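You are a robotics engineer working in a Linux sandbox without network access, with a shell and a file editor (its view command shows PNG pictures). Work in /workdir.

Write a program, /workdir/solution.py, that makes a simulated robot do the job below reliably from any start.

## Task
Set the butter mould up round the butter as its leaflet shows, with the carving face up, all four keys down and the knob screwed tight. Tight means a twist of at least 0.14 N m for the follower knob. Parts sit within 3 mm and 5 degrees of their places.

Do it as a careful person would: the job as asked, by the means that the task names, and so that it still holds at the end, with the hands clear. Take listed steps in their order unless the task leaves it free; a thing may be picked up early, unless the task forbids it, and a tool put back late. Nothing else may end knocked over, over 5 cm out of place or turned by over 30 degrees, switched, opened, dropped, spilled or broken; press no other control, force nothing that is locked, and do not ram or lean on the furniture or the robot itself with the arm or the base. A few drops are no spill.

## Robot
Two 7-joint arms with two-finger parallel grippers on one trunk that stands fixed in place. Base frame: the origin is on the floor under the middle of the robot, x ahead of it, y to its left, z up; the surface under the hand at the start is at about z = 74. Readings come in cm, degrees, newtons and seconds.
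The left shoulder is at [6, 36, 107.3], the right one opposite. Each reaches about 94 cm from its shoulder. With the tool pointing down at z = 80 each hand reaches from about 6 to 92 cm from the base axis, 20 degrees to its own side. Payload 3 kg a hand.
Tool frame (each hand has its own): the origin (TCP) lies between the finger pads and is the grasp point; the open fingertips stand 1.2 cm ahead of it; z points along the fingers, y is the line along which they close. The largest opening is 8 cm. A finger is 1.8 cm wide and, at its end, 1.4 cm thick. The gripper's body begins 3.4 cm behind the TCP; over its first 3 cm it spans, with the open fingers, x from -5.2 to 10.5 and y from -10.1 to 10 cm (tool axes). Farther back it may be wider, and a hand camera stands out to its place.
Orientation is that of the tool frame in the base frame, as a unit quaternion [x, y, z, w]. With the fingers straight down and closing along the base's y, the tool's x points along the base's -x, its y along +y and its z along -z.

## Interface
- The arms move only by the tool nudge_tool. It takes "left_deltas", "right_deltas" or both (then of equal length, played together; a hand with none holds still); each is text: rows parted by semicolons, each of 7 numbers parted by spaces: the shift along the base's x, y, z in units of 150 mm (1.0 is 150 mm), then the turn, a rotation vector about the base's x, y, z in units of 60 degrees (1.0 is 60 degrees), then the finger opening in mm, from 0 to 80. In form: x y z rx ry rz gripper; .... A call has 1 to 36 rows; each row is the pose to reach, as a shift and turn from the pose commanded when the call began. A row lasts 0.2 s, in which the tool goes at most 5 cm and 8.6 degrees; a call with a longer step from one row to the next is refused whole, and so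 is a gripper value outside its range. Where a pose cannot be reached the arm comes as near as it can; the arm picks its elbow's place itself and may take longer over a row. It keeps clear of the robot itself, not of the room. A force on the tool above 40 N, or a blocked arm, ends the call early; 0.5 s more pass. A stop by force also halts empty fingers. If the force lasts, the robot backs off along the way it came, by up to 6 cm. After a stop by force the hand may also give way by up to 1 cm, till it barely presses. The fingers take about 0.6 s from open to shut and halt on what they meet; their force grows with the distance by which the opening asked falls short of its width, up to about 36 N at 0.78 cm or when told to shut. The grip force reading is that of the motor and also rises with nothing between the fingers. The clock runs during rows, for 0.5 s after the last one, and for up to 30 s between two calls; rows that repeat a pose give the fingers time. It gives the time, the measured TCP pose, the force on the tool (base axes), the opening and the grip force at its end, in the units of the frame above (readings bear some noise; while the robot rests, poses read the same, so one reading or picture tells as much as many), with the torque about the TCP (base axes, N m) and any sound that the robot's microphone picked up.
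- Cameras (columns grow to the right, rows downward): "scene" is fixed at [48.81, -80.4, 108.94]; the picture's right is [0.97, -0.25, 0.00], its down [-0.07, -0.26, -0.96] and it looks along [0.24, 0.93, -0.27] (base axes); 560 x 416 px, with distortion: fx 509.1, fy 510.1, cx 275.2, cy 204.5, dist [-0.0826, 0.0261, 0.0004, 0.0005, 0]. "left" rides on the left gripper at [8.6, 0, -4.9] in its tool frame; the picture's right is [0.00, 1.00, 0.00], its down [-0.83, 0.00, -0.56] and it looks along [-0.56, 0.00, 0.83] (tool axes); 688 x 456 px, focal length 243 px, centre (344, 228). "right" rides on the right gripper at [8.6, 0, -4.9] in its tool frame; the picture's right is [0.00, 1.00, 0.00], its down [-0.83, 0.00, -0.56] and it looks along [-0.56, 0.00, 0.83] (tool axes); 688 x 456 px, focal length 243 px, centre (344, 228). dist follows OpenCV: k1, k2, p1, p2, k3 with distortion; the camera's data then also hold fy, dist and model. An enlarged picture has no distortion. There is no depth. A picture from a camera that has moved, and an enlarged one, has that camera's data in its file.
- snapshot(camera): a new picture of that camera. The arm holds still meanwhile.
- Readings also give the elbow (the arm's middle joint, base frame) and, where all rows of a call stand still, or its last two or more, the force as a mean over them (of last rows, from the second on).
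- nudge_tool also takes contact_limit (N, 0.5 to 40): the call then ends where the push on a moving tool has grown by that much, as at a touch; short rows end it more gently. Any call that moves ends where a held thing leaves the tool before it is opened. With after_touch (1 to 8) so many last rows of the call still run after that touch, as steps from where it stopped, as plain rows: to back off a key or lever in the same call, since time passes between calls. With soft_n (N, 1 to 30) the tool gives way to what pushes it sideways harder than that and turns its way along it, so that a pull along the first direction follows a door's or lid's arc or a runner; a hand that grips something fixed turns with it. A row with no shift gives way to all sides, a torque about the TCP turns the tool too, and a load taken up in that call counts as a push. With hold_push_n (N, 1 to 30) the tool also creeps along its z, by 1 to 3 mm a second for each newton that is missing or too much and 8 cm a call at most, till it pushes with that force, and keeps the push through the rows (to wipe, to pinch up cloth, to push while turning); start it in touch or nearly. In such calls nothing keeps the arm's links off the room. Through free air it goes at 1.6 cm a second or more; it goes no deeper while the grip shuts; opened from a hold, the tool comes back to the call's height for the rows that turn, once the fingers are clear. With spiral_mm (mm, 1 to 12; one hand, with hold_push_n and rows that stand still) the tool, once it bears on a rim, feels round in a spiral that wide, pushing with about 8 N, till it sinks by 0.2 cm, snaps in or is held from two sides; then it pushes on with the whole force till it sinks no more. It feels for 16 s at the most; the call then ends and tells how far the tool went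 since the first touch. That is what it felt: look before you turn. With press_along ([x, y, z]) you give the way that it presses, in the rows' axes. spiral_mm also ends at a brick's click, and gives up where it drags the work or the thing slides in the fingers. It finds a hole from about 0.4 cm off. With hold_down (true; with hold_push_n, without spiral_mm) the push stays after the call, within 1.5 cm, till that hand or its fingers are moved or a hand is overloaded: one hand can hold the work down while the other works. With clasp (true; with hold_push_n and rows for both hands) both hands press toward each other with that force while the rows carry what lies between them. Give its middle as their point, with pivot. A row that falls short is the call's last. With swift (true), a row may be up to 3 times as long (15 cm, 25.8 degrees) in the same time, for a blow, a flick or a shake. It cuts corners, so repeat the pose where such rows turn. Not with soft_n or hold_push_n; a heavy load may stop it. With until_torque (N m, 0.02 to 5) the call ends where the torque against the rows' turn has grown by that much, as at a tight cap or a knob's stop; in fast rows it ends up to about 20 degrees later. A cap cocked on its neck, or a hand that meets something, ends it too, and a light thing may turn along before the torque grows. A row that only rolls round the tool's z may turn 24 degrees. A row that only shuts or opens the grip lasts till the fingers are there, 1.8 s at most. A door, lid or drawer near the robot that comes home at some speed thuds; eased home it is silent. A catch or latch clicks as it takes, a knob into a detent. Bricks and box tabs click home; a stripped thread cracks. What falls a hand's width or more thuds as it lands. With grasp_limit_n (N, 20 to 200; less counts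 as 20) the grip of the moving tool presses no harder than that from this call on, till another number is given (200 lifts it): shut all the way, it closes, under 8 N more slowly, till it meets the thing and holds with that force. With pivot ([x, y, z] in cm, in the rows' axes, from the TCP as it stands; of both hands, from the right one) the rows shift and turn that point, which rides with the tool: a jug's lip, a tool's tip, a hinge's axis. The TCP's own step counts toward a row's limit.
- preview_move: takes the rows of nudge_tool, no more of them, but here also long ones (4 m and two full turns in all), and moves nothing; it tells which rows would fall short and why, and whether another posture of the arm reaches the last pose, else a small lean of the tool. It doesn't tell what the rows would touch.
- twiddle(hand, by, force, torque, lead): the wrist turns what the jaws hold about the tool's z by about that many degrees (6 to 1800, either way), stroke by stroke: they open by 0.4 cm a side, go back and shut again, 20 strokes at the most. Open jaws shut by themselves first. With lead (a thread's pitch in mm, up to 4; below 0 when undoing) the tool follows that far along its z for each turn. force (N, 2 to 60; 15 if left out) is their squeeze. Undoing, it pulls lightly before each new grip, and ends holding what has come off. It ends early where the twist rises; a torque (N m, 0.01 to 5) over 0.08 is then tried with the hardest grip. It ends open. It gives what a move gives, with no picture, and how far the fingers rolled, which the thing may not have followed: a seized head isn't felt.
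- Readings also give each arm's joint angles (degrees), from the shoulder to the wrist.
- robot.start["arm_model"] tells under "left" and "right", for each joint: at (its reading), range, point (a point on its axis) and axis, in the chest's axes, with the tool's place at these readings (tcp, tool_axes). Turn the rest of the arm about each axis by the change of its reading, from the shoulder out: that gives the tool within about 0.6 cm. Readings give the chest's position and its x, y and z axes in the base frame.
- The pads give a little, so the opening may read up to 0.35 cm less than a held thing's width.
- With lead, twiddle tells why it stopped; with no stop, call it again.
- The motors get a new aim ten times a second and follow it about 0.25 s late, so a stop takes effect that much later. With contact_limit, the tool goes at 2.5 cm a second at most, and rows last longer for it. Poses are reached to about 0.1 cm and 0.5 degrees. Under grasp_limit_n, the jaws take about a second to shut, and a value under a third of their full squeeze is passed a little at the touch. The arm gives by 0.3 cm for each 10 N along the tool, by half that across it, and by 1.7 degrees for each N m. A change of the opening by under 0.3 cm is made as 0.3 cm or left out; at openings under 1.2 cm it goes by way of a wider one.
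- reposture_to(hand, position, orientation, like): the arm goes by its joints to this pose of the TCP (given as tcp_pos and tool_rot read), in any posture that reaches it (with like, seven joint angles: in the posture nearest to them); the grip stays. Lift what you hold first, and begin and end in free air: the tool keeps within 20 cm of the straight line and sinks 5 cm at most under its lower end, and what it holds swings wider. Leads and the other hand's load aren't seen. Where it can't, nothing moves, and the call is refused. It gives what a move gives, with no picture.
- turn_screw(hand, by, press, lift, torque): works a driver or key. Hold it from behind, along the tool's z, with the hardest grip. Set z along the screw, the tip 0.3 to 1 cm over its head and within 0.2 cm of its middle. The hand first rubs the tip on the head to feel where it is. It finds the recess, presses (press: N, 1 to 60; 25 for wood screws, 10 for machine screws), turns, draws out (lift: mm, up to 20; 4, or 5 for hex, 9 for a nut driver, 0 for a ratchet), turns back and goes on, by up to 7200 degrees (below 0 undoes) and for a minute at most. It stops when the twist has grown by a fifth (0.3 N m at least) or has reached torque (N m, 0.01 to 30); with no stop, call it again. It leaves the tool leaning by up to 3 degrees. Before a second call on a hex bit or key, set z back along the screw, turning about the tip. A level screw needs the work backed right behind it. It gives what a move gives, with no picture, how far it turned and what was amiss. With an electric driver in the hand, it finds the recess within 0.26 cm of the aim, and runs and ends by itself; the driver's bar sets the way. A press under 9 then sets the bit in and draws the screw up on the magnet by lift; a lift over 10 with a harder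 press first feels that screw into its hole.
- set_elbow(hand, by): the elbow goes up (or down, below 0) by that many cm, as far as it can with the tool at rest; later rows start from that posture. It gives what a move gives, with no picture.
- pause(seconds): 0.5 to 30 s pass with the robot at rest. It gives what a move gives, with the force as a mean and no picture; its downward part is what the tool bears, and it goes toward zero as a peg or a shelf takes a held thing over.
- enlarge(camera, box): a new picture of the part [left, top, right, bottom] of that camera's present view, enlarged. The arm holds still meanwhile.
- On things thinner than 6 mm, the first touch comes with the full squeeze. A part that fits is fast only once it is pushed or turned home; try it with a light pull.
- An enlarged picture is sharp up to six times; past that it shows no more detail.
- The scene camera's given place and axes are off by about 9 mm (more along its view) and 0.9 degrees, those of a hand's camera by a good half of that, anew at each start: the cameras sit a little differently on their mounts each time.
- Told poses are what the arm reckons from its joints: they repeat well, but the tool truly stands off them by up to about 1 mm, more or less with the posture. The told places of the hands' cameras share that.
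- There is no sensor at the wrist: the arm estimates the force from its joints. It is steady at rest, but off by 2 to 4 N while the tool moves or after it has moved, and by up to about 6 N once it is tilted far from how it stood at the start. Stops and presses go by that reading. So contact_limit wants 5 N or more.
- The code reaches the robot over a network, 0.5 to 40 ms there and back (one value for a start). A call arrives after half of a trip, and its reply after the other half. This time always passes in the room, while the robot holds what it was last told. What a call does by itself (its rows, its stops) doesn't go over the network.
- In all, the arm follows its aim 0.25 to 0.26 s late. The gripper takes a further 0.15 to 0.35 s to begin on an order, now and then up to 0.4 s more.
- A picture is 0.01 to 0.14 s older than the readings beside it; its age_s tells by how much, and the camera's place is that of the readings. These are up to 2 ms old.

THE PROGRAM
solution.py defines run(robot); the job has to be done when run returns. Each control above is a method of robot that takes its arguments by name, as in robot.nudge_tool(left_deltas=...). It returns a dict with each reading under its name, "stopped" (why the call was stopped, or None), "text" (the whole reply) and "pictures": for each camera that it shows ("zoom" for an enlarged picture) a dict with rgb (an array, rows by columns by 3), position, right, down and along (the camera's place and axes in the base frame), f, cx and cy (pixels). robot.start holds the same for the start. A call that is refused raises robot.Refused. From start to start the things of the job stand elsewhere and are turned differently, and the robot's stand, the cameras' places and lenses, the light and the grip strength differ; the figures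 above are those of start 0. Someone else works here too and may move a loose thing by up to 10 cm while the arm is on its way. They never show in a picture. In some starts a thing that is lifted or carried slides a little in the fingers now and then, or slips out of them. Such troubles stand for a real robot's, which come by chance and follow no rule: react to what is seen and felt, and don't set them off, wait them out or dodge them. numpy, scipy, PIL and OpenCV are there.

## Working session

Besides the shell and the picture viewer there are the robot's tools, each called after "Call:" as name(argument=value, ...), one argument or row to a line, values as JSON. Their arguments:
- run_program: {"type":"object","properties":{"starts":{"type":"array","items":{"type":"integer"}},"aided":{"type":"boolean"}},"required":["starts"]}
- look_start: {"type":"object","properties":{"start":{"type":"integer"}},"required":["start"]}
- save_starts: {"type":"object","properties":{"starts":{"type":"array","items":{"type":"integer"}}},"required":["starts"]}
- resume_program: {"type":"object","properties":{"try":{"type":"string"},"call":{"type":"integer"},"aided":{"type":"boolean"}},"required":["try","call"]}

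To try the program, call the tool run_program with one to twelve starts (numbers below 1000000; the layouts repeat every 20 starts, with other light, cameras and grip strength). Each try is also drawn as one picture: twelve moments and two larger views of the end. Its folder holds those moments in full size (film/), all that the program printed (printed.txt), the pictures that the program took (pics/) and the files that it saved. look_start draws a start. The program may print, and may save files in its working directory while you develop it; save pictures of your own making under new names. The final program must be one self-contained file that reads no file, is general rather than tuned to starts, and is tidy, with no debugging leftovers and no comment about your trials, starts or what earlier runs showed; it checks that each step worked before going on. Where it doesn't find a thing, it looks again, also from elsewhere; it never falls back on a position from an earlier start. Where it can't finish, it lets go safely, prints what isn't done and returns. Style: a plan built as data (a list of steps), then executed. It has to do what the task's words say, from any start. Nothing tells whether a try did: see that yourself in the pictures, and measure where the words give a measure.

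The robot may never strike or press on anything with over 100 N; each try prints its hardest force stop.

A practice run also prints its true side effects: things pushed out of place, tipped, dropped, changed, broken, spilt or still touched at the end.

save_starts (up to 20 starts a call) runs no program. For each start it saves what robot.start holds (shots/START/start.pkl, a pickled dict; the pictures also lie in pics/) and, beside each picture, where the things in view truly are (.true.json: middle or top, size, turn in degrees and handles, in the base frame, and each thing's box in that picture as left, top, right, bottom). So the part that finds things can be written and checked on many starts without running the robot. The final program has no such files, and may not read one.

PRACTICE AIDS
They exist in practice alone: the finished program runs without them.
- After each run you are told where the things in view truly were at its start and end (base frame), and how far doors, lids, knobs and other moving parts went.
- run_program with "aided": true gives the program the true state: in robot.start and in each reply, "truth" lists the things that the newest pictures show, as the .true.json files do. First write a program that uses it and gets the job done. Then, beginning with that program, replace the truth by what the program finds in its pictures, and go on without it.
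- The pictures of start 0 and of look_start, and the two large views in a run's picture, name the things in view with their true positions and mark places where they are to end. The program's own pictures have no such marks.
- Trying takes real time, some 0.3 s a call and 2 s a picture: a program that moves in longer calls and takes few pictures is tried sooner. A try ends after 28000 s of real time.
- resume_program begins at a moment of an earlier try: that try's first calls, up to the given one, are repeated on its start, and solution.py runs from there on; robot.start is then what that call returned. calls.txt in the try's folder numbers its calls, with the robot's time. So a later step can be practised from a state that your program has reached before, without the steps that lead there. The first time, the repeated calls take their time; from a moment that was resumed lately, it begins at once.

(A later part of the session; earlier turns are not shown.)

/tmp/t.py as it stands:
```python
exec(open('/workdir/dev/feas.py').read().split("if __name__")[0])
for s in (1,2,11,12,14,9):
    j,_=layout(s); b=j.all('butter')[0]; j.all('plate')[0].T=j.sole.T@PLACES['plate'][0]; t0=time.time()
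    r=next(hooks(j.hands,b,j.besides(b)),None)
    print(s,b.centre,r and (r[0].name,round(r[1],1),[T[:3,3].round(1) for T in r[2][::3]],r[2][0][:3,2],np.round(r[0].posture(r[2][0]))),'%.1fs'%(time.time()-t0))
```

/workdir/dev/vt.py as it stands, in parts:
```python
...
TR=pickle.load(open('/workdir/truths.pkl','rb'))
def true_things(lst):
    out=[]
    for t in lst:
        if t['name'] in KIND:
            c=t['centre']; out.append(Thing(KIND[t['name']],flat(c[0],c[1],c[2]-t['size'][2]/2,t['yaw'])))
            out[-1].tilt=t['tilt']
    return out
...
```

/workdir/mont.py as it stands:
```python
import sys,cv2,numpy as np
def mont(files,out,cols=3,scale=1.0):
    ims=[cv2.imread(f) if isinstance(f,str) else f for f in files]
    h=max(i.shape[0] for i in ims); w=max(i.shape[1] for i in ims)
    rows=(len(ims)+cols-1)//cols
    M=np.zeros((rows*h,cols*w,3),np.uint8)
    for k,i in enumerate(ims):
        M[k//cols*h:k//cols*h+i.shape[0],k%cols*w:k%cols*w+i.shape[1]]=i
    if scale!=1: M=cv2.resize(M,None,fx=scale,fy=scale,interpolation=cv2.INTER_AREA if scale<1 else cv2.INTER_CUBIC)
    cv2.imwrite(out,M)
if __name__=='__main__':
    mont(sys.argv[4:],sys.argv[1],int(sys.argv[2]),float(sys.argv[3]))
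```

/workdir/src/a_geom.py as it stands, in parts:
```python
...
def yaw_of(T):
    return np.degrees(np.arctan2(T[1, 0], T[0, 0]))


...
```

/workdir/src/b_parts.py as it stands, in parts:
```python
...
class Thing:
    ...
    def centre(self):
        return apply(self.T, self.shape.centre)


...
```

```bash
cd /workdir && cat src/g_job.py
```

```text
# ---------------------------------------------------------------- the job

# The stations through which each part goes home, as shifts from its place; y counts outward.
STATIONS = {"end": [(0, 0, 4.0), (0, 0, 1.5), (0, 0, -0.12)],
            "plate": [(0, 0, 9.0), (0, 0, 7.2), (0, 0, 0.8), (0, 0, -0.08)],
            "butter": [(0, 0, 7.5), (0, 0, 1.0), (0, 0, 0)],
            "side": [(0, 4.8, 8.0), (0, 4.8, 1.0), (0, 4.2, 0.08), (0, -0.1, 0.08)],
            "key": [(0, 0, 6.0), (0, 0, 3.3), (0, 0, -0.15)],
            "follower": [(0, 0, 4.0), (0, 0, 1.8), (0, 0, -0.05)],
            "knob": [(0, 0, 3.3), (0, 0, 1.4), (0, 0, 0.2)]}
HOME_WITHIN = {"key": 0.8, "butter": 0.4}
COVERED_BY = {"plate": ("butter", 0), "butter": ("follower", 0)}
REACH = 78.5
DRAG_PRESS_N = 9
KNOB_TORQUE_NM = 0.22


class Job(Bench):
    def __init__(self, robot):
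        super().__init__(robot)
        self.robot, self.fitted, self.done = robot, {}, set()
        self.strength, self.out_of_grasp = 30.0, collections.Counter()

    @property
    def sole(self):
        return self.all("sole")[0]

    def target(self, kind, number):
        place = PLACES[kind][number]
        stations = [np.multiply(shift, (1, np.sign(place[1, 3]), 1)) for shift in STATIONS[kind]]
        base = {"knob": ("follower", 0), "key": ("end", number // 2)}.get(kind)
        if base:
            return Target(self.fitted[base], inv(PLACES[base[0]][base[1]]) @ place, stations)
        return Target(self.sole, place, stations)

    # ------------------------------------------------ the sole

    def overreach(self, T):
        """How far the farthest place on a sole at T lies beyond easy reach of the hand that serves it."""
        left, right = self.hands
        spots = [(left, p) for p in apply(T, np.r_[corners(7.9, 4.9, 0), corners(0, 8.5, 0)])] + [(right, T[:3, 3])]
        return max(size((p - hand.shoulder)[:2]) for hand, p in spots) - REACH

    def free_slide(self, obstacles):
        """The shortest slide of the sole into reach that keeps it off the obstacles, or None."""
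        sole, options = self.sole, []
        room = min(0.6, clearance(bodies([sole]), obstacles) - 0.1)
        for direction in circle(1, 0, 72):
            slides = [d * direction for d in np.arange(1.0, 32.0)]
            ends = [i for i, slide in enumerate(slides) if self.overreach(shifted(sole.T, slide)) < -0.7]
            if ends:
                gaps = [clearance([(sole.shape, shifted(sole.T, slide))], obstacles, 4.0) for slide in slides[ends[0]::-2]]
                if min(gaps) > room:
                    options.append((ends[0] - 2 * gaps[0], slides[ends[0]]))
        return min(options, key=lambda option: option[0])[1] if options else None

    def bring_sole_near(self):
        """Slides the sole over the table, with two fingertips in its recess, until all its places are in reach."""
        sole = self.sole
        for _ in range(4):
            if self.overreach(sole.T) < 0.5:
                return
            slide = self.free_slide(bodies(self.besides(sole)))
            if slide is None:
                slide = self.free_slide(bodies([t for t in self.besides(sole) if t.kind in FITTINGS]))
            if slide is None:
                raise Trouble("the sole is out of reach and hemmed in")
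            way = slide @ sole.T[:3, :3]
            by_wall = way / max(abs(way[0]) / 4.3, abs(way[1]) / 1.9)
            presses = [(hand, pose(by_wall + 3.75 * Z, rot(Z, yaw) @ DOWN @ rot(Y, pitch)))
                       for pitch in (0, -15, 15, -30, 30) for yaw in (90, -90)
                       for hand in sorted(self.hands, key=lambda h: size(sole.p - h.shoulder))]
            hand, press = next(((h, P) for h, P in presses if h.reaches(sole.T @ P) and h.reaches(shifted(sole.T @ P, slide))), (None, None))
            if hand is None:
                raise Trouble("the sole is out of reach")
            hand.opening = 5.0
            self.travel(hand, shifted(sole.T @ press, 10 * Z))
            if self.confirm(self.view(hand), sole):
                hand.feel(shifted(sole.T @ press, 1.5 * Z), shifted(sole.T @ press, -0.1 * Z))
                pressed = shifted(hand.aim, -0.3 * Z)
                hand.follow(hand.route((pressed, shifted(pressed, slide + 0.6 * unit(slide))), 0.5))
                sole.move_to(shifted(sole.T, (hand.tool - sole.T @ press)[:3, 3] * [1, 1, 0] - 0.5 * unit(slide)))
                hand.go(shifted(hand.aim, 14 * Z))
                if settle([self.view(hand)], sole, self.things) > SURE:
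                    continue
            self.relocate(sole)
        raise Trouble("the sole does not slide into reach")

    # ------------------------------------------------ picking up

    def choose_pick(self, part, target):
        obstacles = bodies(self.besides(part))
        if part.kind == "knob":
            level = square_to(np.cross(Z, part.T[:3, 2]) + 0.05 * part.T[:3, 0], part.T[:3, 2])
            part.T = pose(part.p, np.c_[level, np.cross(part.T[:3, 2], level), part.T[:3, 2]])
        fitting, others = list(grasps(part.kind, True)), list(grasps(part.kind, False))
        options = [picks(self.hands, part, obstacles, fitting, lambda hand, grasp: target.turned_for(hand, part, grasp, obstacles)),
                   picks(self.hands, part, obstacles, others, lambda hand, grasp: handover(hand, grasp, self.other(hand), part, target, obstacles)),
                   picks(self.hands, part, obstacles, fitting + others, lambda hand, grasp: True)]
        if tilt_of(part.T) < 30 and part.kind in ("plate", "butter", "follower"):
            del options[1]
        return next(itertools.chain(*options), (None, None))

    def draw_nearer(self, part):
        """Hooks the fingertips behind a part that is hard to reach and slides it in; returns whether that could be tried."""
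        for hand, opening, tools in hooks(self.hands, part, self.besides(part)):
            hand.opening = opening
            self.travel(hand, backed(tools[0], APPROACH + 2))
            if hand.reach_in(tools[0]):
                hand.feel(*tools[1:], pace=0.3)
                part.T = shifted(part.T, (hand.tool - tools[0])[:3, 3] * [1, 1, 0.5])
                hand.feel(shifted(hand.aim, 0.8 * unit((tools[0] - tools[-1])[:3, 3] * [1, 1, 0])))
            hand.feel(backed(hand.aim, APPROACH))
            return True
        return False

    def drag(self, part):
        """Presses on a part that cannot be grasped and slides it to where it has room; returns whether that could be tried."""
        for hand, tool, slide in drags(self.hands, part, self.besides(part)):
            hand.opening = 0.0
            self.travel(hand, backed(tool, APPROACH))
            hand.feel(backed(tool, 1.0), shifted(tool, -0.6 * Z), limit=5, pace=0.3)
            hand.follow([hand.aim] * 4 + hand.route((shifted(hand.aim, slide),), 0.3), hold_push_n=DRAG_PRESS_N, press_along=[0, 0, -1])
            part.T, hand.aim = shifted(part.T, (hand.tool - tool)[:3, 3] * [1, 1, 0]), hand.tool
            hand.feel(backed(hand.aim, APPROACH))
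            return True
        return False

    def come_over(self, part, target):
        """Brings a hand to just short of the part, looking at it on the way; returns the hand and its grasp."""
        views = [] if self.carrier(part) else self.examine(part)
        for attempt in range(8):
            hand, grasp = self.choose_pick(part, target)
            awkward = not grasp or part.kind == "butter" and grasp.roll
            if awkward and not self.carrier(part) and (self.draw_nearer if part.kind == "butter" else self.drag)(part):
                views = self.examine(part)
                continue
            if not grasp:
                self.out_of_grasp[part] += 1
                raise Trouble(f"the {part.kind} lies where no hand can take it")
            hand.opening = grasp.opening
            self.travel(hand, shifted(backed(grasp.tool(part.T), APPROACH), 7 * Z))
            if self.confirm(self.view(hand, part), part, views):
                if hand.feel(backed(grasp.tool(part.T), APPROACH)):
                    raise Trouble(f"something is in the way to the {part.kind}")
                if self.confirm(self.view(hand, part), part, views):
                    if hand.reaches(grasp.tool(part.T), -0.3) and opening_for(grasp, part.T, part, bodies(self.besides(part)), 0.0):
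                        return hand, grasp
                    continue
            if attempt > 1 and self.carrier(part):
                self.loosen(part)
                views = self.examine(part)
            else:
                views = self.relocate(part)
        raise Trouble(f"no grasp on the {part.kind} holds up")

    def close_on(self, hand, part, grasp):
        """Goes in, shuts the fingers and checks that the part is between them."""
        tool = grasp.tool(part.T)
        if not hand.reach_in(backed(tool, 2.5), tool):
            raise Trouble(f"the fingers met something at the {part.kind}")
        if part.kind == "butter":
            hand.grip_gently(grasp.width, self.strength)
            if grasp.width > 5:
                part.shape = butter_shape(min(grasp.width, hand.gap + 0.1 + hand.grip_force / 40))
        elif grasp.roll:
            hand.grip(0, grasp_limit_n=20)
        else:
            hand.grip(0, grasp_limit_n=200)
            self.strength = hand.grip_force
        if not grasp.width - (0.9 if part.kind == "butter" else 0.45) < hand.gap < max(grasp.width, grasp.span) + 0.25:
            raise Trouble(f"the fingers missed the {part.kind}")
        self.loosen(part)
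        hand.held, hand.hold, hand.width = part, inv(hand.tool) @ part.T, grasp.width

    def pick(self, part, target):
        hand, grasp = self.come_over(part, target)
        self.close_on(hand, part, grasp)
        drawn_out = shifted(hand.aim, target.way_out(part))
        if hand.feel(drawn_out, shifted(drawn_out, 2.0 * Z), limit=18):
            raise Trouble(f"the {part.kind} does not come free")
        if grasp.roll and part.kind != "butter":
            hand.grip(0, grasp_limit_n=200)
        hand.go(shifted(hand.aim, 6.0 * Z), pace=2.0)
        slanted = hand.gap > grasp.width + 0.05 or not grasp.roll
        self.measure_hold(hand, self.view(hand, part), [inv(grasp.T)] + [hand.hold] * slanted)
        return hand

    def measure_hold(self, hand, view, guesses=()):
        """Sees how the part lies in the fingers, which it may have slid in or left."""
        if hand.has_lost_hold:
            raise Trouble(f"the {hand.held.kind} has slipped out")
        part, others, tool, results = Thing(hand.held.kind, hand.held.T), self.besides(hand.held), hand.tool, []
        if part.kind == "butter" and hand.width > 5:
            part.shape = butter_shape(hand.gap + hand.grip_force / 100)
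        if part.shape.weights[view.edge_points(part, others)].sum() < 25:
            return
        guesses = list(guesses) or [hand.hold]
        slid = [pose((x, 0, z), rot(Y, pitch)) @ guesses[0]
                for pitch in (0, -15, 15, -30, 30) for x, z in ((0, 0.8), (-0.8, 0), (0.8, 0))]
        shifts, turns = (0.05 if part.kind == "side" else 0.4, 0.15, 0.4), (8.0 if part.kind == "butter" else 1.5, 6.0, 2.0)
        for holds, tolerances, doubt in ((guesses, FINE, 0.0), (slid, COARSE[1:], 0.08)):
            for hold in holds:
                part.T = tool @ hold
                prior = Prior(part.T, shifts, turns, tool[:3, :3])
                results.append((share_found(fit([view], {part: prior}, others, tolerances)[part]) - doubt, part.T))
            share, T = max(results, key=lambda result: result[0])
            if share > 0.82:
                break
        if share < 0.35:
            raise Trouble(f"the {part.kind} cannot be made out in the fingers")
        hand.held.T, hand.hold = T, inv(tool) @ T

    def pass_on(self, giver, target):
        """Hands the part over, so that the other hand holds it as it has to be fitted; returns that hand, or None."""
        part, taker = giver.held, self.other(giver)
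        given = Grasp(inv(giver.hold), giver.width, 0)
        plan = handover(giver, given, taker, part, target, bodies(self.besides(part)))
        if not plan:
            return None
        taken, meeting = plan
        self.travel(giver, meeting @ given.T)
        taker.opening = taken.opening
        self.cross(taker, backed(taken.tool(part.T), 10))
        self.measure_hold(giver, self.view(giver, part))
        if taker.feel(backed(taken.tool(part.T), APPROACH)) or not self.confirm(self.view(taker, part), part):
            raise Trouble(f"the {part.kind} is not where the {taker.name} hand expects it")
        giver.hold = inv(giver.tool) @ part.T
        self.close_on(taker, part, taken)
        giver.held = None
        giver.grip(giver.width + 1.0)
        giver.feel(backed(giver.aim, 4.0))
        giver.go(backed(giver.aim, 10.0))
        self.park(giver)
        self.measure_hold(taker, self.view(taker, part), [inv(taken.T)])
        return taker

    def put_down(self, hand):
        """Lays the held part on a free spot of the table."""
        spot = spot_for(hand, hand.held, hand.hold, bodies(self.besides(hand.held)))
        if spot is None:
            raise Trouble(f"there is no room to lay the {hand.held.kind} down")
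        tool = spot @ inv(hand.hold)
        self.travel(hand, shifted(tool, 1.5 * Z))
        hand.feel(shifted(tool, -0.3 * Z), limit=5, pace=0.15)
        self.let_go(hand)

    # ------------------------------------------------ fitting

    def measure(self, hand):
        """Sees the held part and the mould in one picture, where enough of them shows."""
        view = self.view(hand, hand.held) if hand.held.shape.radius < 4 else self.view(hand)
        self.measure_hold(hand, view)
        in_sight = sum(t.shape.weights[view.edge_points(t, self.things)].sum() for t in [self.sole] + self.sole.riders) > 100
        if in_sight and not self.confirm(view, self.sole):
            raise Trouble("the mould is not where it was")

    def advance(self, hand, target, here, there):
        """Takes the held part to the next station; where it lands on a rim it is drawn back and tried a little aside."""
        inward = unit(there - here)
        across = np.cross(X, inward)
        gently = dict(limit=6 if hand.held.kind in ("butter", "knob") else 9, pace=0.25 if there is target.stations[-1] else 0.5)
        near_enough = HOME_WITHIN.get(hand.held.kind, 0.16) if there is target.stations[-1] else 0.4
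        for aside in (0 * X, 0 * X, 0.12 * across, -0.12 * across, 0.12 * X, -0.12 * X):
            hand.feel(*[target.pose(shift + aside) @ inv(hand.hold) for shift in (here, there)], **gently)
            self.measure(hand)
            reached = apply(inv(target.base.T), hand.held.p) - target.place[:3, 3]
            if min(there @ inward, 0) - reached @ inward < near_enough:
                return
            hand.feel(target.pose(here) @ inv(hand.hold), limit=15)
            self.measure(hand)
        raise Trouble(f"the {hand.held.kind} does not go home")

    def go_through(self, hand, target, stations):
        """Takes the held part from station to station, correcting at each; in trouble it is drawn back to the last one."""
        for here, there in zip(stations, stations[1:]):
            try:
                self.advance(hand, target, here, there)
            except Trouble:
                if not hand.has_lost_hold:
                    hand.feel(target.pose(target.stations[-2] if there is target.stations[-1] else here) @ inv(hand.hold), limit=15)
                raise

    def bring_in(self, part, target, stations):
        """Fetches the part and takes it through the stations; returns the hand and the target as it suits the hand."""
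        hand, turned = self.take(part, target)
        self.travel(hand, turned.pose(stations[0]) @ inv(hand.hold))
        self.measure(hand)
        self.go_through(hand, turned, stations)
        return hand, turned

    def screw_down(self, hand, target):
        """Sets the knob on the follower's stud and turns it until the twist has risen to that of a tight knob."""
        hand.feel(*[target.pose(shift) @ inv(hand.hold) for shift in target.stations[-2:]], limit=5, pace=0.12)
        hand.held, lean = None, lean_and_yaw(hand.aim)[0]
        on_head = apply(target.pose(), (0, 0, 3.45))
        for _ in range(12):
            reply = self.robot.twiddle(hand=hand.name, by=450, force=20, torque=KNOB_TORQUE_NM, lead=1.3)
            stopped = hand.take_in(reply)["stopped"]
            hand.aim, hand.opening = hand.tool, hand.gap
            if stopped and "torque asked for" in stopped:
                return
            hand.feel(tool_at(on_head, lean_and_yaw(hand.aim)[1], lean))
        raise Trouble("the knob does not come tight")

    def let_go(self, hand):
        hand.held = None
        hand.grip(max(hand.opening, hand.width + 0.9))
        hand.feel(backed(hand.aim, 2.5))
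        hand.go(shifted(hand.aim, 4.0 * Z))

    def misfit(self, views, part, target, start=None):
        """How far a part is seen to lie from its place; a turn, or edges that are missing, count as a distance."""
        goal = target.pose()
        part.T = goal if start is None else start
        support = fit(views, {part: Prior(part.T, (0.3, 0.3, 0.005 if part.kind == "butter" else 0.3), 2.0)}, self.things)[part]
        middle = size(part.centre - apply(goal, part.shape.centre))
        return max(middle, 0.06 * size(step_between(goal, part.T)[3:]), 0.6 - 0.7 * share_found(support))

    def take(self, part, target):
        """Gets the part into a hand that can fit it; returns that hand and the target as it suits the hand."""
        for hand in self.hands:
            if hand.held and hand.held is not part:
                self.put_down(hand)
        hand = next((hand for hand in self.hands if hand.held), None)
        for _ in range(5):
            hand = hand or self.pick(part, target)
            turned = target.turned_for(hand, part, Grasp(inv(hand.hold), hand.width, 0), bodies(self.besides(part)), -0.2)
            if turned and hand.hold[2, 2] < (-0.99 if part.kind == "knob" else -0.7):
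                return hand, turned
            hand = self.pass_on(hand, target) or self.put_down(hand)
        raise Trouble(f"the {part.kind} cannot be brought to its place")

    def fit_part(self, kind, number):
        part, target = self.next_part(kind), self.target(kind, number)
        for allowed in (0.17, 0.22, 0.27) if kind == "butter" else (0.27,):
            hand, turned = self.bring_in(part, target, target.stations[:-1] if kind == "knob" else target.stations)
            if kind == "knob":
                self.screw_down(hand, turned)
            self.let_go(hand)
            view = self.view(hand, part)
            self.confirm(view, self.sole)
            if self.misfit([view], part, target) < allowed or self.misfit(self.examine(self.sole), part, target) < allowed:
                return self.count_as_fitted(part, number)
        raise Trouble(f"the {kind} is not in its place")

    def hang_on_tenons(self, kind, number):
        """Stands a side on the sole with the tenons half through its slots."""
        side, target = self.next_part(kind), self.target(kind, number)
        hand, _ = self.bring_in(side, target, target.stations[:-1] + [target.midway])
        self.let_go(hand)
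        side.T = turned_like(side.T, target.pose())
        self.sole.carry(side, shifted(target.place, target.midway * Y))

    def slide_home(self, kind, number):
        """Slides a side home by its top edge, so that the inner finger passes over the butter."""
        side, target = self.next_part(kind), self.target(kind, number)
        self.done.discard(("hang_on_tenons", kind, number))
        self.misfit(self.examine(self.sole), side, target, side.T)
        for allowed in (0.15, 0.2, 0.27):
            self.sole.carry(side, inv(self.sole.T) @ side.T)
            options = [(hand, grasp) for grasp in top_edge_grasps() for hand in self.hands
                       if all(hand.reaches(grasp.tool(T)) for T in (side.T, shifted(side.T, 8 * Z), target.pose()))]
            if not options:
                raise Trouble("the side is out of reach")
            hand, grasp = options[0]
            hand.opening = grasp.width + 1.2
            self.travel(hand, backed(grasp.tool(side.T), 4.0))
            if not self.confirm(self.view(hand), side):
                raise Trouble("the side does not stand on its tenons")
            self.close_on(hand, side, grasp)
            self.go_through(hand, target, [target.midway, target.stations[-1]])
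            self.let_go(hand)
            self.sole.carry(side, target.place)
            if self.misfit(self.examine(self.sole), side, target, side.T) < allowed:
                self.done.add(("hang_on_tenons", kind, number))
                return self.count_as_fitted(side, number)
        raise Trouble("the side is not in its place")

    def count_as_fitted(self, part, number):
        self.sole.carry(part, PLACES[part.kind][number])
        self.fitted[part.kind, number] = part

    def next_part(self, kind):
        """A part of that kind that is not fitted yet: one that has left the rack first, unless no hand could take it."""
        spare = [t for t in self.all(kind) if t not in self.fitted.values()]
        return min(spare, key=lambda t: (t not in self.sole.riders, self.out_of_grasp[t], self.carrier(t) is not None))

    # ------------------------------------------------ checking and recovering

    def seems_off(self, views, kind, number):
        part, target = self.fitted[kind, number], Target(self.sole, PLACES[kind][number], [])
        twin = part.copy_at(target.pose())
        in_sight = sum(twin.shape.weights[view.edge_points(twin, self.besides(part))].sum() for view in views) > 50
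        before, off = part.T, in_sight and self.misfit(views, part, target) > 0.4
        part.T = before
        return off

    def inspect(self):
        """Looks the mould over; a part that is plainly off its place, seen from all sides, has to be fitted again."""
        views = self.examine(self.sole)
        suspects = [place for place in self.fitted if COVERED_BY.get(place[0]) not in self.fitted and self.seems_off(views, *place)]
        views = self.examine(self.sole, (45, 135)) if suspects else views
        for place in suspects:
            if self.seems_off(views, *place):
                self.loosen(self.fitted.pop(place))
                self.done = {step for step in self.done if step[1:] != place}

    def withdraw(self, hand):
        """Brings a hand out of whatever it was at and up to its parking place."""
        if hand.held and hand.has_lost_hold:
            lost, hand.held = hand.held, None
            lost.T = resting(lost.shape, lost.T[:3, :3], np.r_[lost.centre[:2], TABLE])
        hand.aim = hand.tool
        if not hand.held and not hand.is_parked:
            hand.grip(max(hand.opening, min(hand.gap + 1.1, 8.0)) if hand.opening < hand.gap else hand.opening)
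            hand.feel(backed(hand.aim, 3.0), limit=15)
        try:
            self.park(hand)
        except Trouble:
            hand.feel(shifted(hand.aim, 6.0 * Z), limit=15)
            hand.unwind()

    def recover(self):
        for hand in sorted(self.hands, key=lambda hand: hand.held is not None):
            self.withdraw(hand)
        if ("survey",) in self.done:
            self.inspect()
            if self.overreach(self.sole.T) > 0.5 and ("plate", 0) not in self.fitted:
                self.done.discard(("bring_sole_near",))

    def stand_clear(self):
        """Lays down whatever is still held, and parks both hands."""
        for hand in self.hands:
            with contextlib.suppress(Trouble, self.robot.Refused):
                self.withdraw(hand)
        for hand in self.hands:
            with contextlib.suppress(Trouble, self.robot.Refused):
                if hand.held:
                    self.put_down(hand)
                    self.park(hand)
```

```bash
cd /workdir && cat dev/hooks.py dev/mk.sh dev/rep.sh dev/resume.py dev/vt.py dev/ed.py; cat v/t.py; ls runs | tail -12
```

```text
# ======== dev hooks
import pickle, time, functools, traceback, copy
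np.set_printoptions(precision=2,suppress=True,linewidth=200)
KIND={'mould sole':'sole','mould end':'end','mould side':'side','mould key':'key','carved print plate':'plate','butter block':'butter','mould follower':'follower','follower knob':'knob','mould rack':'rack','mould parts board':'board','mould leaflet':'leaflet'}
_f=open('log.txt','w'); _p=open('log.pkl','wb'); G={'job':None,'n':0,'depth':0,'calls':0,'truth':None,'view':None}
def log(*a): print(' '*G['depth'],*a,file=_f,flush=True)
def fmt(a):
    if isinstance(a,Thing): return '%s@%s/%.0f/t%.0f'%(a.kind,a.centre,yaw_of(a.T),tilt_of(a.T))
    if isinstance(a,Hand): return a.name
    if isinstance(a,Grasp): return 'G(p%s z%s y%s w%.1f r%d o%s)'%(a.T[:3,3],a.T[:3,2],a.T[:3,1],a.width,a.roll,a.opening)
    if isinstance(a,View): return 'v%d'%a.n
    if isinstance(a,(float,np.floating)): return '%.2f'%a
    if isinstance(a,np.ndarray): return str(a[:3,3] if a.shape==(4,4) else a)
    if isinstance(a,(list,tuple)): return '['+','.join(map(fmt,a[:3]))+']'
    if isinstance(a,(str,int,bool,np.bool_)) or a is None: return str(a)
    return '.'
def trace(cls,name,pre=False,post=None):
    f=getattr(cls,name)
    @functools.wraps(f)
    def g(self,*a,**k):
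        if pre: log('>',name,*map(fmt,a),'call',G['calls'],'t',G['job'].hands[0].readings['t']); G['depth']+=1
        t0=time.process_time()
        try: r=f(self,*a,**k)
        except Trouble as e:
            if not getattr(e,'seen',0): log('!!',name,e); e.seen=1
            raise
        finally: G['depth']-=pre
        dt=time.process_time()-t0
        if post: log(name,post(self,a,r),'(%.0fs)'%dt if dt>3 else '')
        return r
    setattr(cls,name,g)
def vs_truth(t):
    c=[np.array(x['centre']) for x in (G['truth'] or []) if KIND.get(x['name'])==t.kind]
    return 'true%+s'%(min(c,key=lambda q:size(q-t.centre))-t.centre) if c else ''
_fit=fit
def fit(views,priors,others=(),*a,**k):
    before={t:t.T for t in priors}; r=_fit(views,priors,others,*a,**k); G['support']=r; G['step']={t:step_between(before[t],t.T) for t in priors}; return r
def sup(): return ' '.join('%s %.0f/%.0f'%(t.kind[:3],*s) for t,s in G['support'].items() if s[1]>0)
def flush_view():
    if G['view']:
        d=G['view']; d['after']=[(t.kind,t.T) for t in G['job'].things]; pickle.dump(d,_p); _p.flush(); G['view']=None
_view=Hand.view
def view(self,other,points=None):
    flush_view(); aim=self.aim; v=_view(self,other,points); G['aimerr']=step_between(aim,self.aim); v.n=G['n']; G['n']+=1
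    G['view']=dict(tag=v.n,hand=self.name,told=v.told,f=v.f,middle=v.middle,rgb=cv2.imencode('.png',v.rgb)[1],tool=self.tool,gap=self.gap,otool=other.tool,ogap=other.gap,mount=self.mount.error.copy(),before=[(t.kind,t.T) for t in G['job'].things],truth=G['truth'],held=self.held and G['job'].things.index(self.held))
    return v
Hand.view=view
_take=Hand.take_in
def take_in(self,reply):
    if not reply: return _take(self,reply)
    flush_view(); r=_take(self,reply); n=self.name
    extra=[l.replace('the force on the tool changed by as much as was asked','touch').split('; the commanded')[0][:200] for l in r['text'].split('\n') if not l.startswith(('left_','right_','t:','chest','left joints','right joints','stops so far','fingers rolled','strokes'))]
    extra=[e for e in extra if not e.startswith('stops')]
    if extra or G.get('verbose'): log('   *',n,self.tool[:3,3],'F',r[n+'_ft_force'],'gap',self.gap,r[n+'_grip_force'],extra)
    return r
Hand.take_in=take_in
class Spy:
    def __init__(s,r): s.r=r; s.start=r.start; s.Refused=r.Refused
    def __getattr__(s,name):
        def call(**k):
            G['calls']+=1; G['last']=name; r=getattr(s.r,name)(**k)
            if r.get('truth'): G['truth']=r['truth']
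            return r
        return call
_init=Job.__init__
def init(self,robot): G['job']=self; _init(self,robot)
Job.__init__=init
for n in("hang_on_tenons","slide_home","fit_part","survey","bring_sole_near","relocate","draw_nearer","drag","pass_on","put_down","screw_down","recover","inspect","stand_clear"):
    if hasattr(Job,n): trace(Job,n,True)
trace(Job,'best_in',post=lambda s,a,r:'%s %.2f %s'%(a[1].kind,r[0],fmt(r[1])))
trace(Job,'calibrate',post=lambda s,a,r:'%s %s %s'%(a[0].name,a[0].mount.error,sup()))
trace(Job,'confirm',post=lambda s,a,r:'%s %s %s step%s %s %s'%(fmt(a[0]),r,fmt(a[1]),list(G['step'].values())[0],sup(),vs_truth(a[1])))
trace(Job,'measure_hold',post=lambda s,a,r:'%s tcp%s lean%s %s %s'%(fmt(a[1]),inv(a[0].hold)[:3,3],inv(a[0].hold)[:3,2],sup(),vs_truth(a[0].held)))
_bring=Job.target
def target(s,k,n): G['target']=_bring(s,k,n); return G['target']
Job.target=target
def off(s,part):
    t=G['target']; return step_between(t.place,turned_like(inv(t.base.T)@part.T,t.place))
trace(Job,'measure',post=lambda s,a,r:'off%s F%s ae%s'%(off(s,a[0].held),a[0].force,G['aimerr'][:3]))
trace(Job,'choose_pick',post=lambda s,a,r:'%s %s J%s'%(fmt(a[0]),fmt(r),r[0] and np.array(r[0].posture(r[1].tool(a[0].T)))))
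trace(Job,'examine',post=lambda s,a,r:'%s %s %s %s'%(fmt(r),fmt(a[0]),sup(),vs_truth(a[0])))
trace(Job,'free_slide',post=lambda s,a,r:fmt(r))
trace(Job,'misfit',post=lambda s,a,r:'%s %.2f %s %s %s'%(fmt(a[0]),r,list(G['step'].values())[0],sup(),vs_truth(a[1])))
_gg=Hand.grip_gently; _sq=Hand.squeeze
def sq(s,o):
    F=_sq(s,o); G['soft'].append('%.2f>%.2f/%.1f'%(o,s.gap,np.mean(F))); return F
Hand.squeeze=sq
def gg(s,w,st):
    G['soft']=[]
    try: _gg(s,w,st)
    finally:
        a=G['soft']; G['soft']=None
        log('closings %.0fN n%d'%(st,len(a)),*a[::-1])
Hand.grip_gently=gg
_grip=Hand.grip
def grip(s,o,**k):
    _grip(s,o,**k)
    if G.get('soft') is None: log('grip %s %.2f gap %.2f N %.1f'%(s.name,s.opening,s.gap,s.grip_force))
Hand.grip=grip
#trace(Hand,'grip',post=lambda s,a,r:'%s %.2f gap %.2f N %.1f'%(s.name,s.opening,s.gap,s.readings[s.name+'_grip_force']))
_run=run
def run(robot):
    try: _run(Spy(robot))
    except Exception as e:
        log(traceback.format_exc()); print('EXC',repr(e)[:200])
    flush_view(); log('end, calls',G['calls'],'cpu %.0f'%time.process_time())
#!/bin/bash
# usage: dev/mk.sh 'a-d' extra.py...   builds solution.py
cd /workdir; r=$1; shift
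cat src/[$r]_*.py "$@" > solution.py
python3 -m py_compile solution.py && wc -l solution.py
#!/bin/bash
# usage: dev/rep.sh RUNPREFIX [maxlines]
cd /workdir; python3 dev/final.py $1 2>/dev/null
for d in runs/$1*; do echo "== $d"; grep '!!\|closings\|> relocate\|> put_down\|> draw_nearer\|> pass_on\|Error' $d/log.txt | sed 's/; the commanded.*//; s/^ *//; s/ call [0-9]* t.*//' | cut -c1-130 | head -${2:-8}; done
# usage: resume.py RUN VIEW  -> v/res.py (append after hooks): state after that view, with nothing held
exec(open('/workdir/dev/vt.py').read())
import base64,re
run,n=sys.argv[1],int(sys.argv[2]); vs=load_run(run,[0,1,2,3,4,5,6,7,n]); start=int(re.search(r'start(\d+)',glob.glob('/workdir/runs/%s*'%run)[0]).group(1))
mounts={}
with open(glob.glob('/workdir/runs/%s*/log.pkl'%run)[0],'rb') as f:
    while True:
        try: l=pickle.load(f)
        except EOFError: break
        if l['tag']<=n: mounts[l['hand']]=l['mount']
st=Fake(start%20).start
d=dict(things=vs[n].log['after'],mounts=mounts,start={k:st[k] for k in('arm_model','chest position','chest axes','left_joint angles','right_joint angles')},pics={h:{k:(v if k!='rgb' else None) for k,v in st['pictures'][h].items()} for h in('left','right')})
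open('/workdir/v/res.py','w').write('''
import base64
_S=pickle.loads(base64.b64decode(%r))
def survey(self):
    self.things=[Thing(k,T) for k,T in _S['things']]; self.done.add(('bring_sole_near',))
    for h in self.hands: h.mount.error=_S['mounts'][h.name]; h.mount.known=True
    for k,Ps in PLACES.items():
        for i,P in enumerate(Ps):
            for t in self.all(k):
                if size(t.p-(self.sole.T@P)[:3,3])<0.6:
                    self.count_as_fitted(t,i); self.done|={s for s in PLAN if s[1:]==(k,i)}
    r=self.all('rack')[0]
    for k,Ps in RACK_SLOTS.items():
        for P in Ps:
            for t in self.all(k):
                if size(t.p-(r.T@P)[:3,3])<0.6 and tilt_of(t.T)<15: r.carry(t,P)
Job.survey=survey
STEPS=%s
_run2=run
def run(robot):
    global PLAN
    robot.start.update(_S['start']); robot.start['pictures']={h:dict(p,rgb=np.zeros((456,688,3))) for h,p in _S['pics'].items()}
    if STEPS: PLAN=PLAN[:STEPS]
    _run2(robot)
'''%(base64.b64encode(pickle.dumps(d)),sys.argv[3] if len(sys.argv)>3 else 0))
import sys,pickle,time,glob
sys.path.insert(0,'/workdir')
for f in sorted(glob.glob('/workdir/src/[a-g]_*.py')): exec(compile(open(f).read(),f,'exec'))
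from mont import mont
np.set_printoptions(precision=3,suppress=True,linewidth=170)
KIND={'mould sole':'sole','mould end':'end','mould side':'side','mould key':'key','carved print plate':'plate','butter block':'butter','mould follower':'follower','follower knob':'knob','mould rack':'rack','mould parts board':'board','mould leaflet':'leaflet'}
TR=pickle.load(open('/workdir/truths.pkl','rb'))
def true_things(lst):
    out=[]
    for t in lst:
        if t['name'] in KIND:
            c=t['centre']; out.append(Thing(KIND[t['name']],flat(c[0],c[1],c[2]-t['size'][2]/2,t['yaw'])))
            out[-1].tilt=t['tilt']
    return out
def draw(v,things,scale=1,others=(),gain=1.0):
    im=cv2.resize(np.clip(255*(v.rgb[...,::-1]/255.)**(1/gain),0,255).astype(np.uint8),None,fx=scale,fy=scale,interpolation=cv2.INTER_CUBIC)
    for t in things:
        i=v.edge_points(t,list(things)+list(others))
        for p in v.project(apply(t.T,t.shape.points[i])):
            q=(p+0.5)*scale-0.5
            cv2.circle(im,(int(q[0]*16),int(q[1]*16)),14,(0,255,0),-1,cv2.LINE_AA,4)
    return im
def load_views(path,mounts):
    out=[]
    for l in pickle.load(open(path,'rb')):
        h=l['cam']
        if h=='scene': continue
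        v=View(l['pic'],mounts[h],fingers(pose(*l['poses'][h]),l['gaps'][h])); v.tag=l['tag']; v.hand=h; v.log=l; out.append(v)
    return out

def start_views(s):
    d=pickle.load(open(f'/workdir/shots/{s}/start.pkl','rb'))
    return [View(d['pictures'][h],Mount(),fingers(pose(d[h+'_tcp_pos'],Rotation.from_quat(d[h+'_tool_rot']).as_matrix()),8)) for h in('left','right')]

def load_log(path,mounts=None):
    mounts=mounts or {'left':Mount(),'right':Mount()}
    out=[]
    for l in pickle.load(open(path,'rb')):
        T=l['told']; pic=dict(right=T[:3,0],down=T[:3,1],along=T[:3,2],position=T[:3,3],f=l['f'],cx=l['middle'][0]+0.5,cy=l['middle'][1]+0.5,rgb=l['rgb'])
        v=View(pic,mounts[l['hand']],fingers(l['tool'],l['gap'])+[(PALM,backed(l['tool'],0.3))]+gripper(l['otool'],l['ogap'])); v.tag=l['tag']; v.hand=l['hand']; v.log=l; out.append(v)
    return out

def load_run(run,which=None):
    """views of a dev run: v.before / v.after are lists of Things"""
    path=glob.glob('/workdir/runs/%s*/log.pkl'%run)[0]; out={}
    with open(path,'rb') as f:
        while True:
            try: l=pickle.load(f)
            except EOFError: break
            if which is not None and l['tag'] not in which: continue
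            T=l['told']; m=Mount(); m.error=l['mount']; m.known=bool(np.any(m.error))
            pic=dict(right=T[:3,0],down=T[:3,1],along=T[:3,2],position=T[:3,3],f=l['f'],cx=l['middle'][0]+0.5,cy=l['middle'][1]+0.5,rgb=cv2.imdecode(l['rgb'],1))
            v=View(pic,m,fingers(l['tool'],l['gap'])+[(PALM,backed(l['tool'],0.3))]+gripper(l['otool'],l['ogap'])); v.log=l; v.n=l['tag']
            v.before=[Thing(k,T) for k,T in l['before']]; v.after=[Thing(k,T) for k,T in l['after']]; out[l['tag']]=v
    return out

class Fake:
    def __init__(s,n=0): s.start=pickle.load(open(f'/workdir/shots/{n}/start.pkl','rb'))
def job_from(things,n=0):
    j=Job(Fake(n)); j.things=things; return j
def sub(path,old,new):
    path=__import__('glob').glob('/workdir/src/%s_*.py'%path)[0] if len(path)==1 else path
    s=open(path).read(); assert s.count(old)==1,(path,old,s.count(old)); open(path,'w').write(s.replace(old,new))
def between(path,a,b,new):
    path=__import__('glob').glob('/workdir/src/%s_*.py'%path)[0] if len(path)==1 else path
    s=open(path).read(); assert s.count(a)==1,(path,a,s.count(a)); i=s.index(a); j=s.index(b,i+1) if b else len(s); open(path,'w').write(s[:i]+new+s[j:])
exec(open('/workdir/dev/vt.py').read())
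vs=load_run('069_start175',range(111,160))
import re
for n in sorted(vs)[:-1]:
    v=vs[n]
    if v.f>300 and vs[n+1].f>300 and (n-1 not in vs or vs[n-1].f<300):
        things=v.before; key=min((t for t in things if t.kind=='key'),key=lambda t:size(t.centre-v.eye-20*v.T[:3,2])); c=key.centre; t0=time.time()
        if key.centre[2]>80: continue
        s=refine([v,vs[n+1]],key,things); print(n,c,'%.2f'%s,key.centre,key.T[:3,1],'%.0fs'%(time.time()-t0))
068_start165
068_start167
068_start171
068_start174
069_start161
069_start169
069_start170
069_start171
069_start173
069_start175
069_start176
069_start178
```

```bash
cd /workdir && cat dev/cover.py; cat v/moves.py; python3 - <<'E'
exec(open('/workdir/dev/vt.py').read())
print(type(TR), list(TR.keys())[:3] if isinstance(TR,dict) else len(TR))
for s in range(20):
    th=true_things(TR[s])
    print(s,' '.join('%s(%.0f,%.0f/%.0f)'%(t.kind[:4],*t.centre[:2],yaw_of(t.T)) for t in th if t.kind in('sole','board','butter','plate','follower','knob','rack')))
E
```

```text
"""cover.py SEED [kinds|indices]: which dropped poses the planner can take"""
import sys; argv=sys.argv; sys.argv=argv[:1]
exec(open('/workdir/dev/vt.py').read())
DS={'__name__':'x'}; exec(open('/workdir/dev/dropsim.py').read(),DS)
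def case(d):
    j=job_from([Thing(k,T) for k,T in d['things']],d['layout']); part=j.things[d['i']]
    j.fitted={('follower',0):j.all('follower')[0],('end',0):j.all('end')[0],('end',1):j.all('end')[1]}
    return j,part,j.target(d['kind'],d['n'])
def plausible(j,part):
    c=min(clearance(bodies([part]),bodies(j.besides(part))),lowest(bodies([part]))-TABLE); return -0.25<c<0.15
def load(seed): return pickle.load(open('/workdir/v/drops%s.pkl'%seed,'rb'))
if __name__=='__main__' and len(argv)>1:
    sel=argv[2].split(',') if len(argv)>2 else None
    for i,d in enumerate(load(argv[1])):
        if sel and d['kind'] not in sel and str(i) not in sel: continue
        j,part,target=case(d)
        if not plausible(j,part): continue
        t0=time.process_time(); h,g=j.choose_pick(part,target); ob=bodies(j.besides(part))
        if g: r='FIT' if target.turned_for(h,part,g,ob) and g.T[2,2]<-0.7 else 'PASS' if handover(h,g,j.other(h),part,target,ob) else 'LAY'
        elif part.kind=='butter': r='HOOK' if next(hooks(j.hands,part,j.besides(part)),None) else 'NONE'
        else:
            r='NONE'
            for n in range(4):
                dr=next(drags(j.hands,part,j.besides(part)),None)
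                if not dr: break
                T=shifted(part.T,dr[2]+0.3*Z)
                while clearance([(part.shape,T)],ob,0.2)<-0.1 and T[2,3]<90: T=shifted(T,0.2*Z)
                part.T=DS['simulate'](part,T,0*X,0*X,j.besides(part)); ok=j.choose_pick(part,target)[1]
                r=r.replace('NONE','')+' (%s lean%.0f)'%(dr[2][:2].round(0),size(lean_and_yaw(dr[1])[0]))+(' DRAG' if ok else ' NONE')
                if ok: break
        print(i,d['layout'],d['kind'],d['n'],part.centre.round(1),'tilt %.0f'%tilt_of(part.T),r,'roll %d'%g.roll if g else '','%.0fs'%(time.process_time()-t0),flush=True)
import pickle,glob,numpy as np,sys
seen=set()
for d in sorted(glob.glob('/workdir/runs/0[5-9][0-9]_*')):
    try: f=open(d+'/log.pkl','rb')
    except FileNotFoundError: continue
    last={}; touched=set(); n=0
    while True:
        try: l=pickle.load(f)
        except Exception: break
        if not isinstance(l,dict) or not l.get('truth'): continue
        n+=1
        if l.get('held') is not None: touched.add(l['before'][l['held']][0])
        for t in l['truth']:
            k=t['name']
            if k in('mould end','mould side','mould key','striped shirt') or 'centre' not in t: continue
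            c=np.array(t['centre'])
            if k in last and not any(w in k.replace('follower knob','knob') for w in touched):
                dd=c-last[k][0]
                if np.linalg.norm(dd)>2.5 and (d[-3:],k) not in seen and (k!='mould sole' or dd[0]>-3 or l['tag']<9):
                    print(d.split('/')[-1],'v%d'%l['tag'],k,last[k][0],'by',dd.round(1),'turn',(t['yaw']-last[k][1]+180)%360-180); seen.add((d[-3:],k))
            last[k]=(c,t['yaw'])
<class 'dict'> [0, 1, 2]
0 sole(75,-1/-90) plat(71,-25/-89) butt(79,-22/-93) foll(56,-28/-39) knob(60,16/74) rack(71,25/-91) boar(71,-25/-89)
1 sole(66,-6/96) plat(71,-31/-90) butt(88,-30/-90) foll(57,-35/110) knob(51,17/152) rack(71,23/-87) boar(71,-31/-90)
2 sole(74,-0/-100) plat(69,-36/-27) butt(88,-25/91) foll(52,-30/-11) knob(60,19/-74) boar(71,-28/-88) rack(72,28/-92)
3 sole(64,-6/147) plat(66,-32/-91) butt(78,-40/-90) foll(48,-35/168) knob(45,16/127) rack(68,24/-93) boar(66,-32/-91)
4 sole(69,-0/-86) plat(68,-22/93) butt(78,-30/77) foll(54,-31/-122) knob(50,34/-153) boar(66,-26/-88) rack(67,29/-99)
5 sole(72,-8/-88) plat(73,-36/-81) butt(83,-35/-81) foll(54,-31/34) knob(52,17/-127) rack(71,22/-90) boar(73,-36/-81)
6 sole(70,5/-85) plat(66,-21/-93) butt(83,-27/88) foll(48,-19/-60) knob(47,31/-29) boar(66,-21/-93) rack(66,33/-87)
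7 sole(79,-6/-13) plat(75,-34/-83) butt(87,-34/119) foll(59,-30/41) knob(63,17/86) rack(76,22/-89) boar(76,-31/-89)
8 sole(68,-2/-87) plat(68,-36/80) butt(79,-29/94) foll(52,-30/-115) knob(46,25/-160) boar(67,-28/-85) rack(66,26/-92)
9 sole(77,-3/-91) plat(77,-34/-102) butt(88,-20/-8) foll(59,-25/54) knob(65,25/-79) boar(76,-27/-92)
10 sole(77,10/-99) plat(68,-22/98) butt(86,-18/-179) foll(54,-14/-60) knob(60,32/-148) rack(73,39/-97) boar(72,-17/-88)
11 sole(75,-16/-2) plat(76,-36/-90) butt(88,-36/45) foll(58,-41/55) knob(58,10/152) rack(77,16/-99)
12 sole(73,0/8) plat(76,-32/113) butt(88,-33/-74) foll(59,-23/-103) knob(54,23/-40) boar(76,-26/-90)
13 sole(63,7/-3) plat(67,-26/92) butt(81,-23/160) foll(53,-18/-41) knob(45,22/-156) rack(66,34/-86) boar(66,-21/-90)
14 sole(77,-4/-88) plat(78,-30/-84) butt(90,-32/-41) foll(65,-26/-10) knob(59,21/-134) rack(77,30/-89) boar(78,-30/-84)
15 sole(72,-2/-4) plat(66,-27/-93) butt(82,-37/37) foll(51,-26/-115) knob(47,26/79) rack(67,26/-93) boar(66,-27/-93)
16 sole(72,-6/-82) plat(69,-28/82) butt(84,-40/-92) foll(55,-34/71) knob(61,16/-92) boar(71,-31/-90) rack(72,22/-92)
17 sole(68,-10/-95) plat(64,-46/118) butt(66,-30/-156) foll(51,-33/-113) knob(54,16/-89) rack(67,19/-92) boar(66,-36/-90)
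18 sole(68,0/-169) plat(67,-25/-91) butt(76,-33/97) foll(48,-24/-166) knob(55,24/-173) boar(67,-25/-91) rack(67,27/-91)
19 sole(66,1/176) plat(69,-28/80) butt(77,-21/87) foll(55,-20/-94) knob(48,23/131) boar(68,-25/-92) rack(68,27/-93)
```

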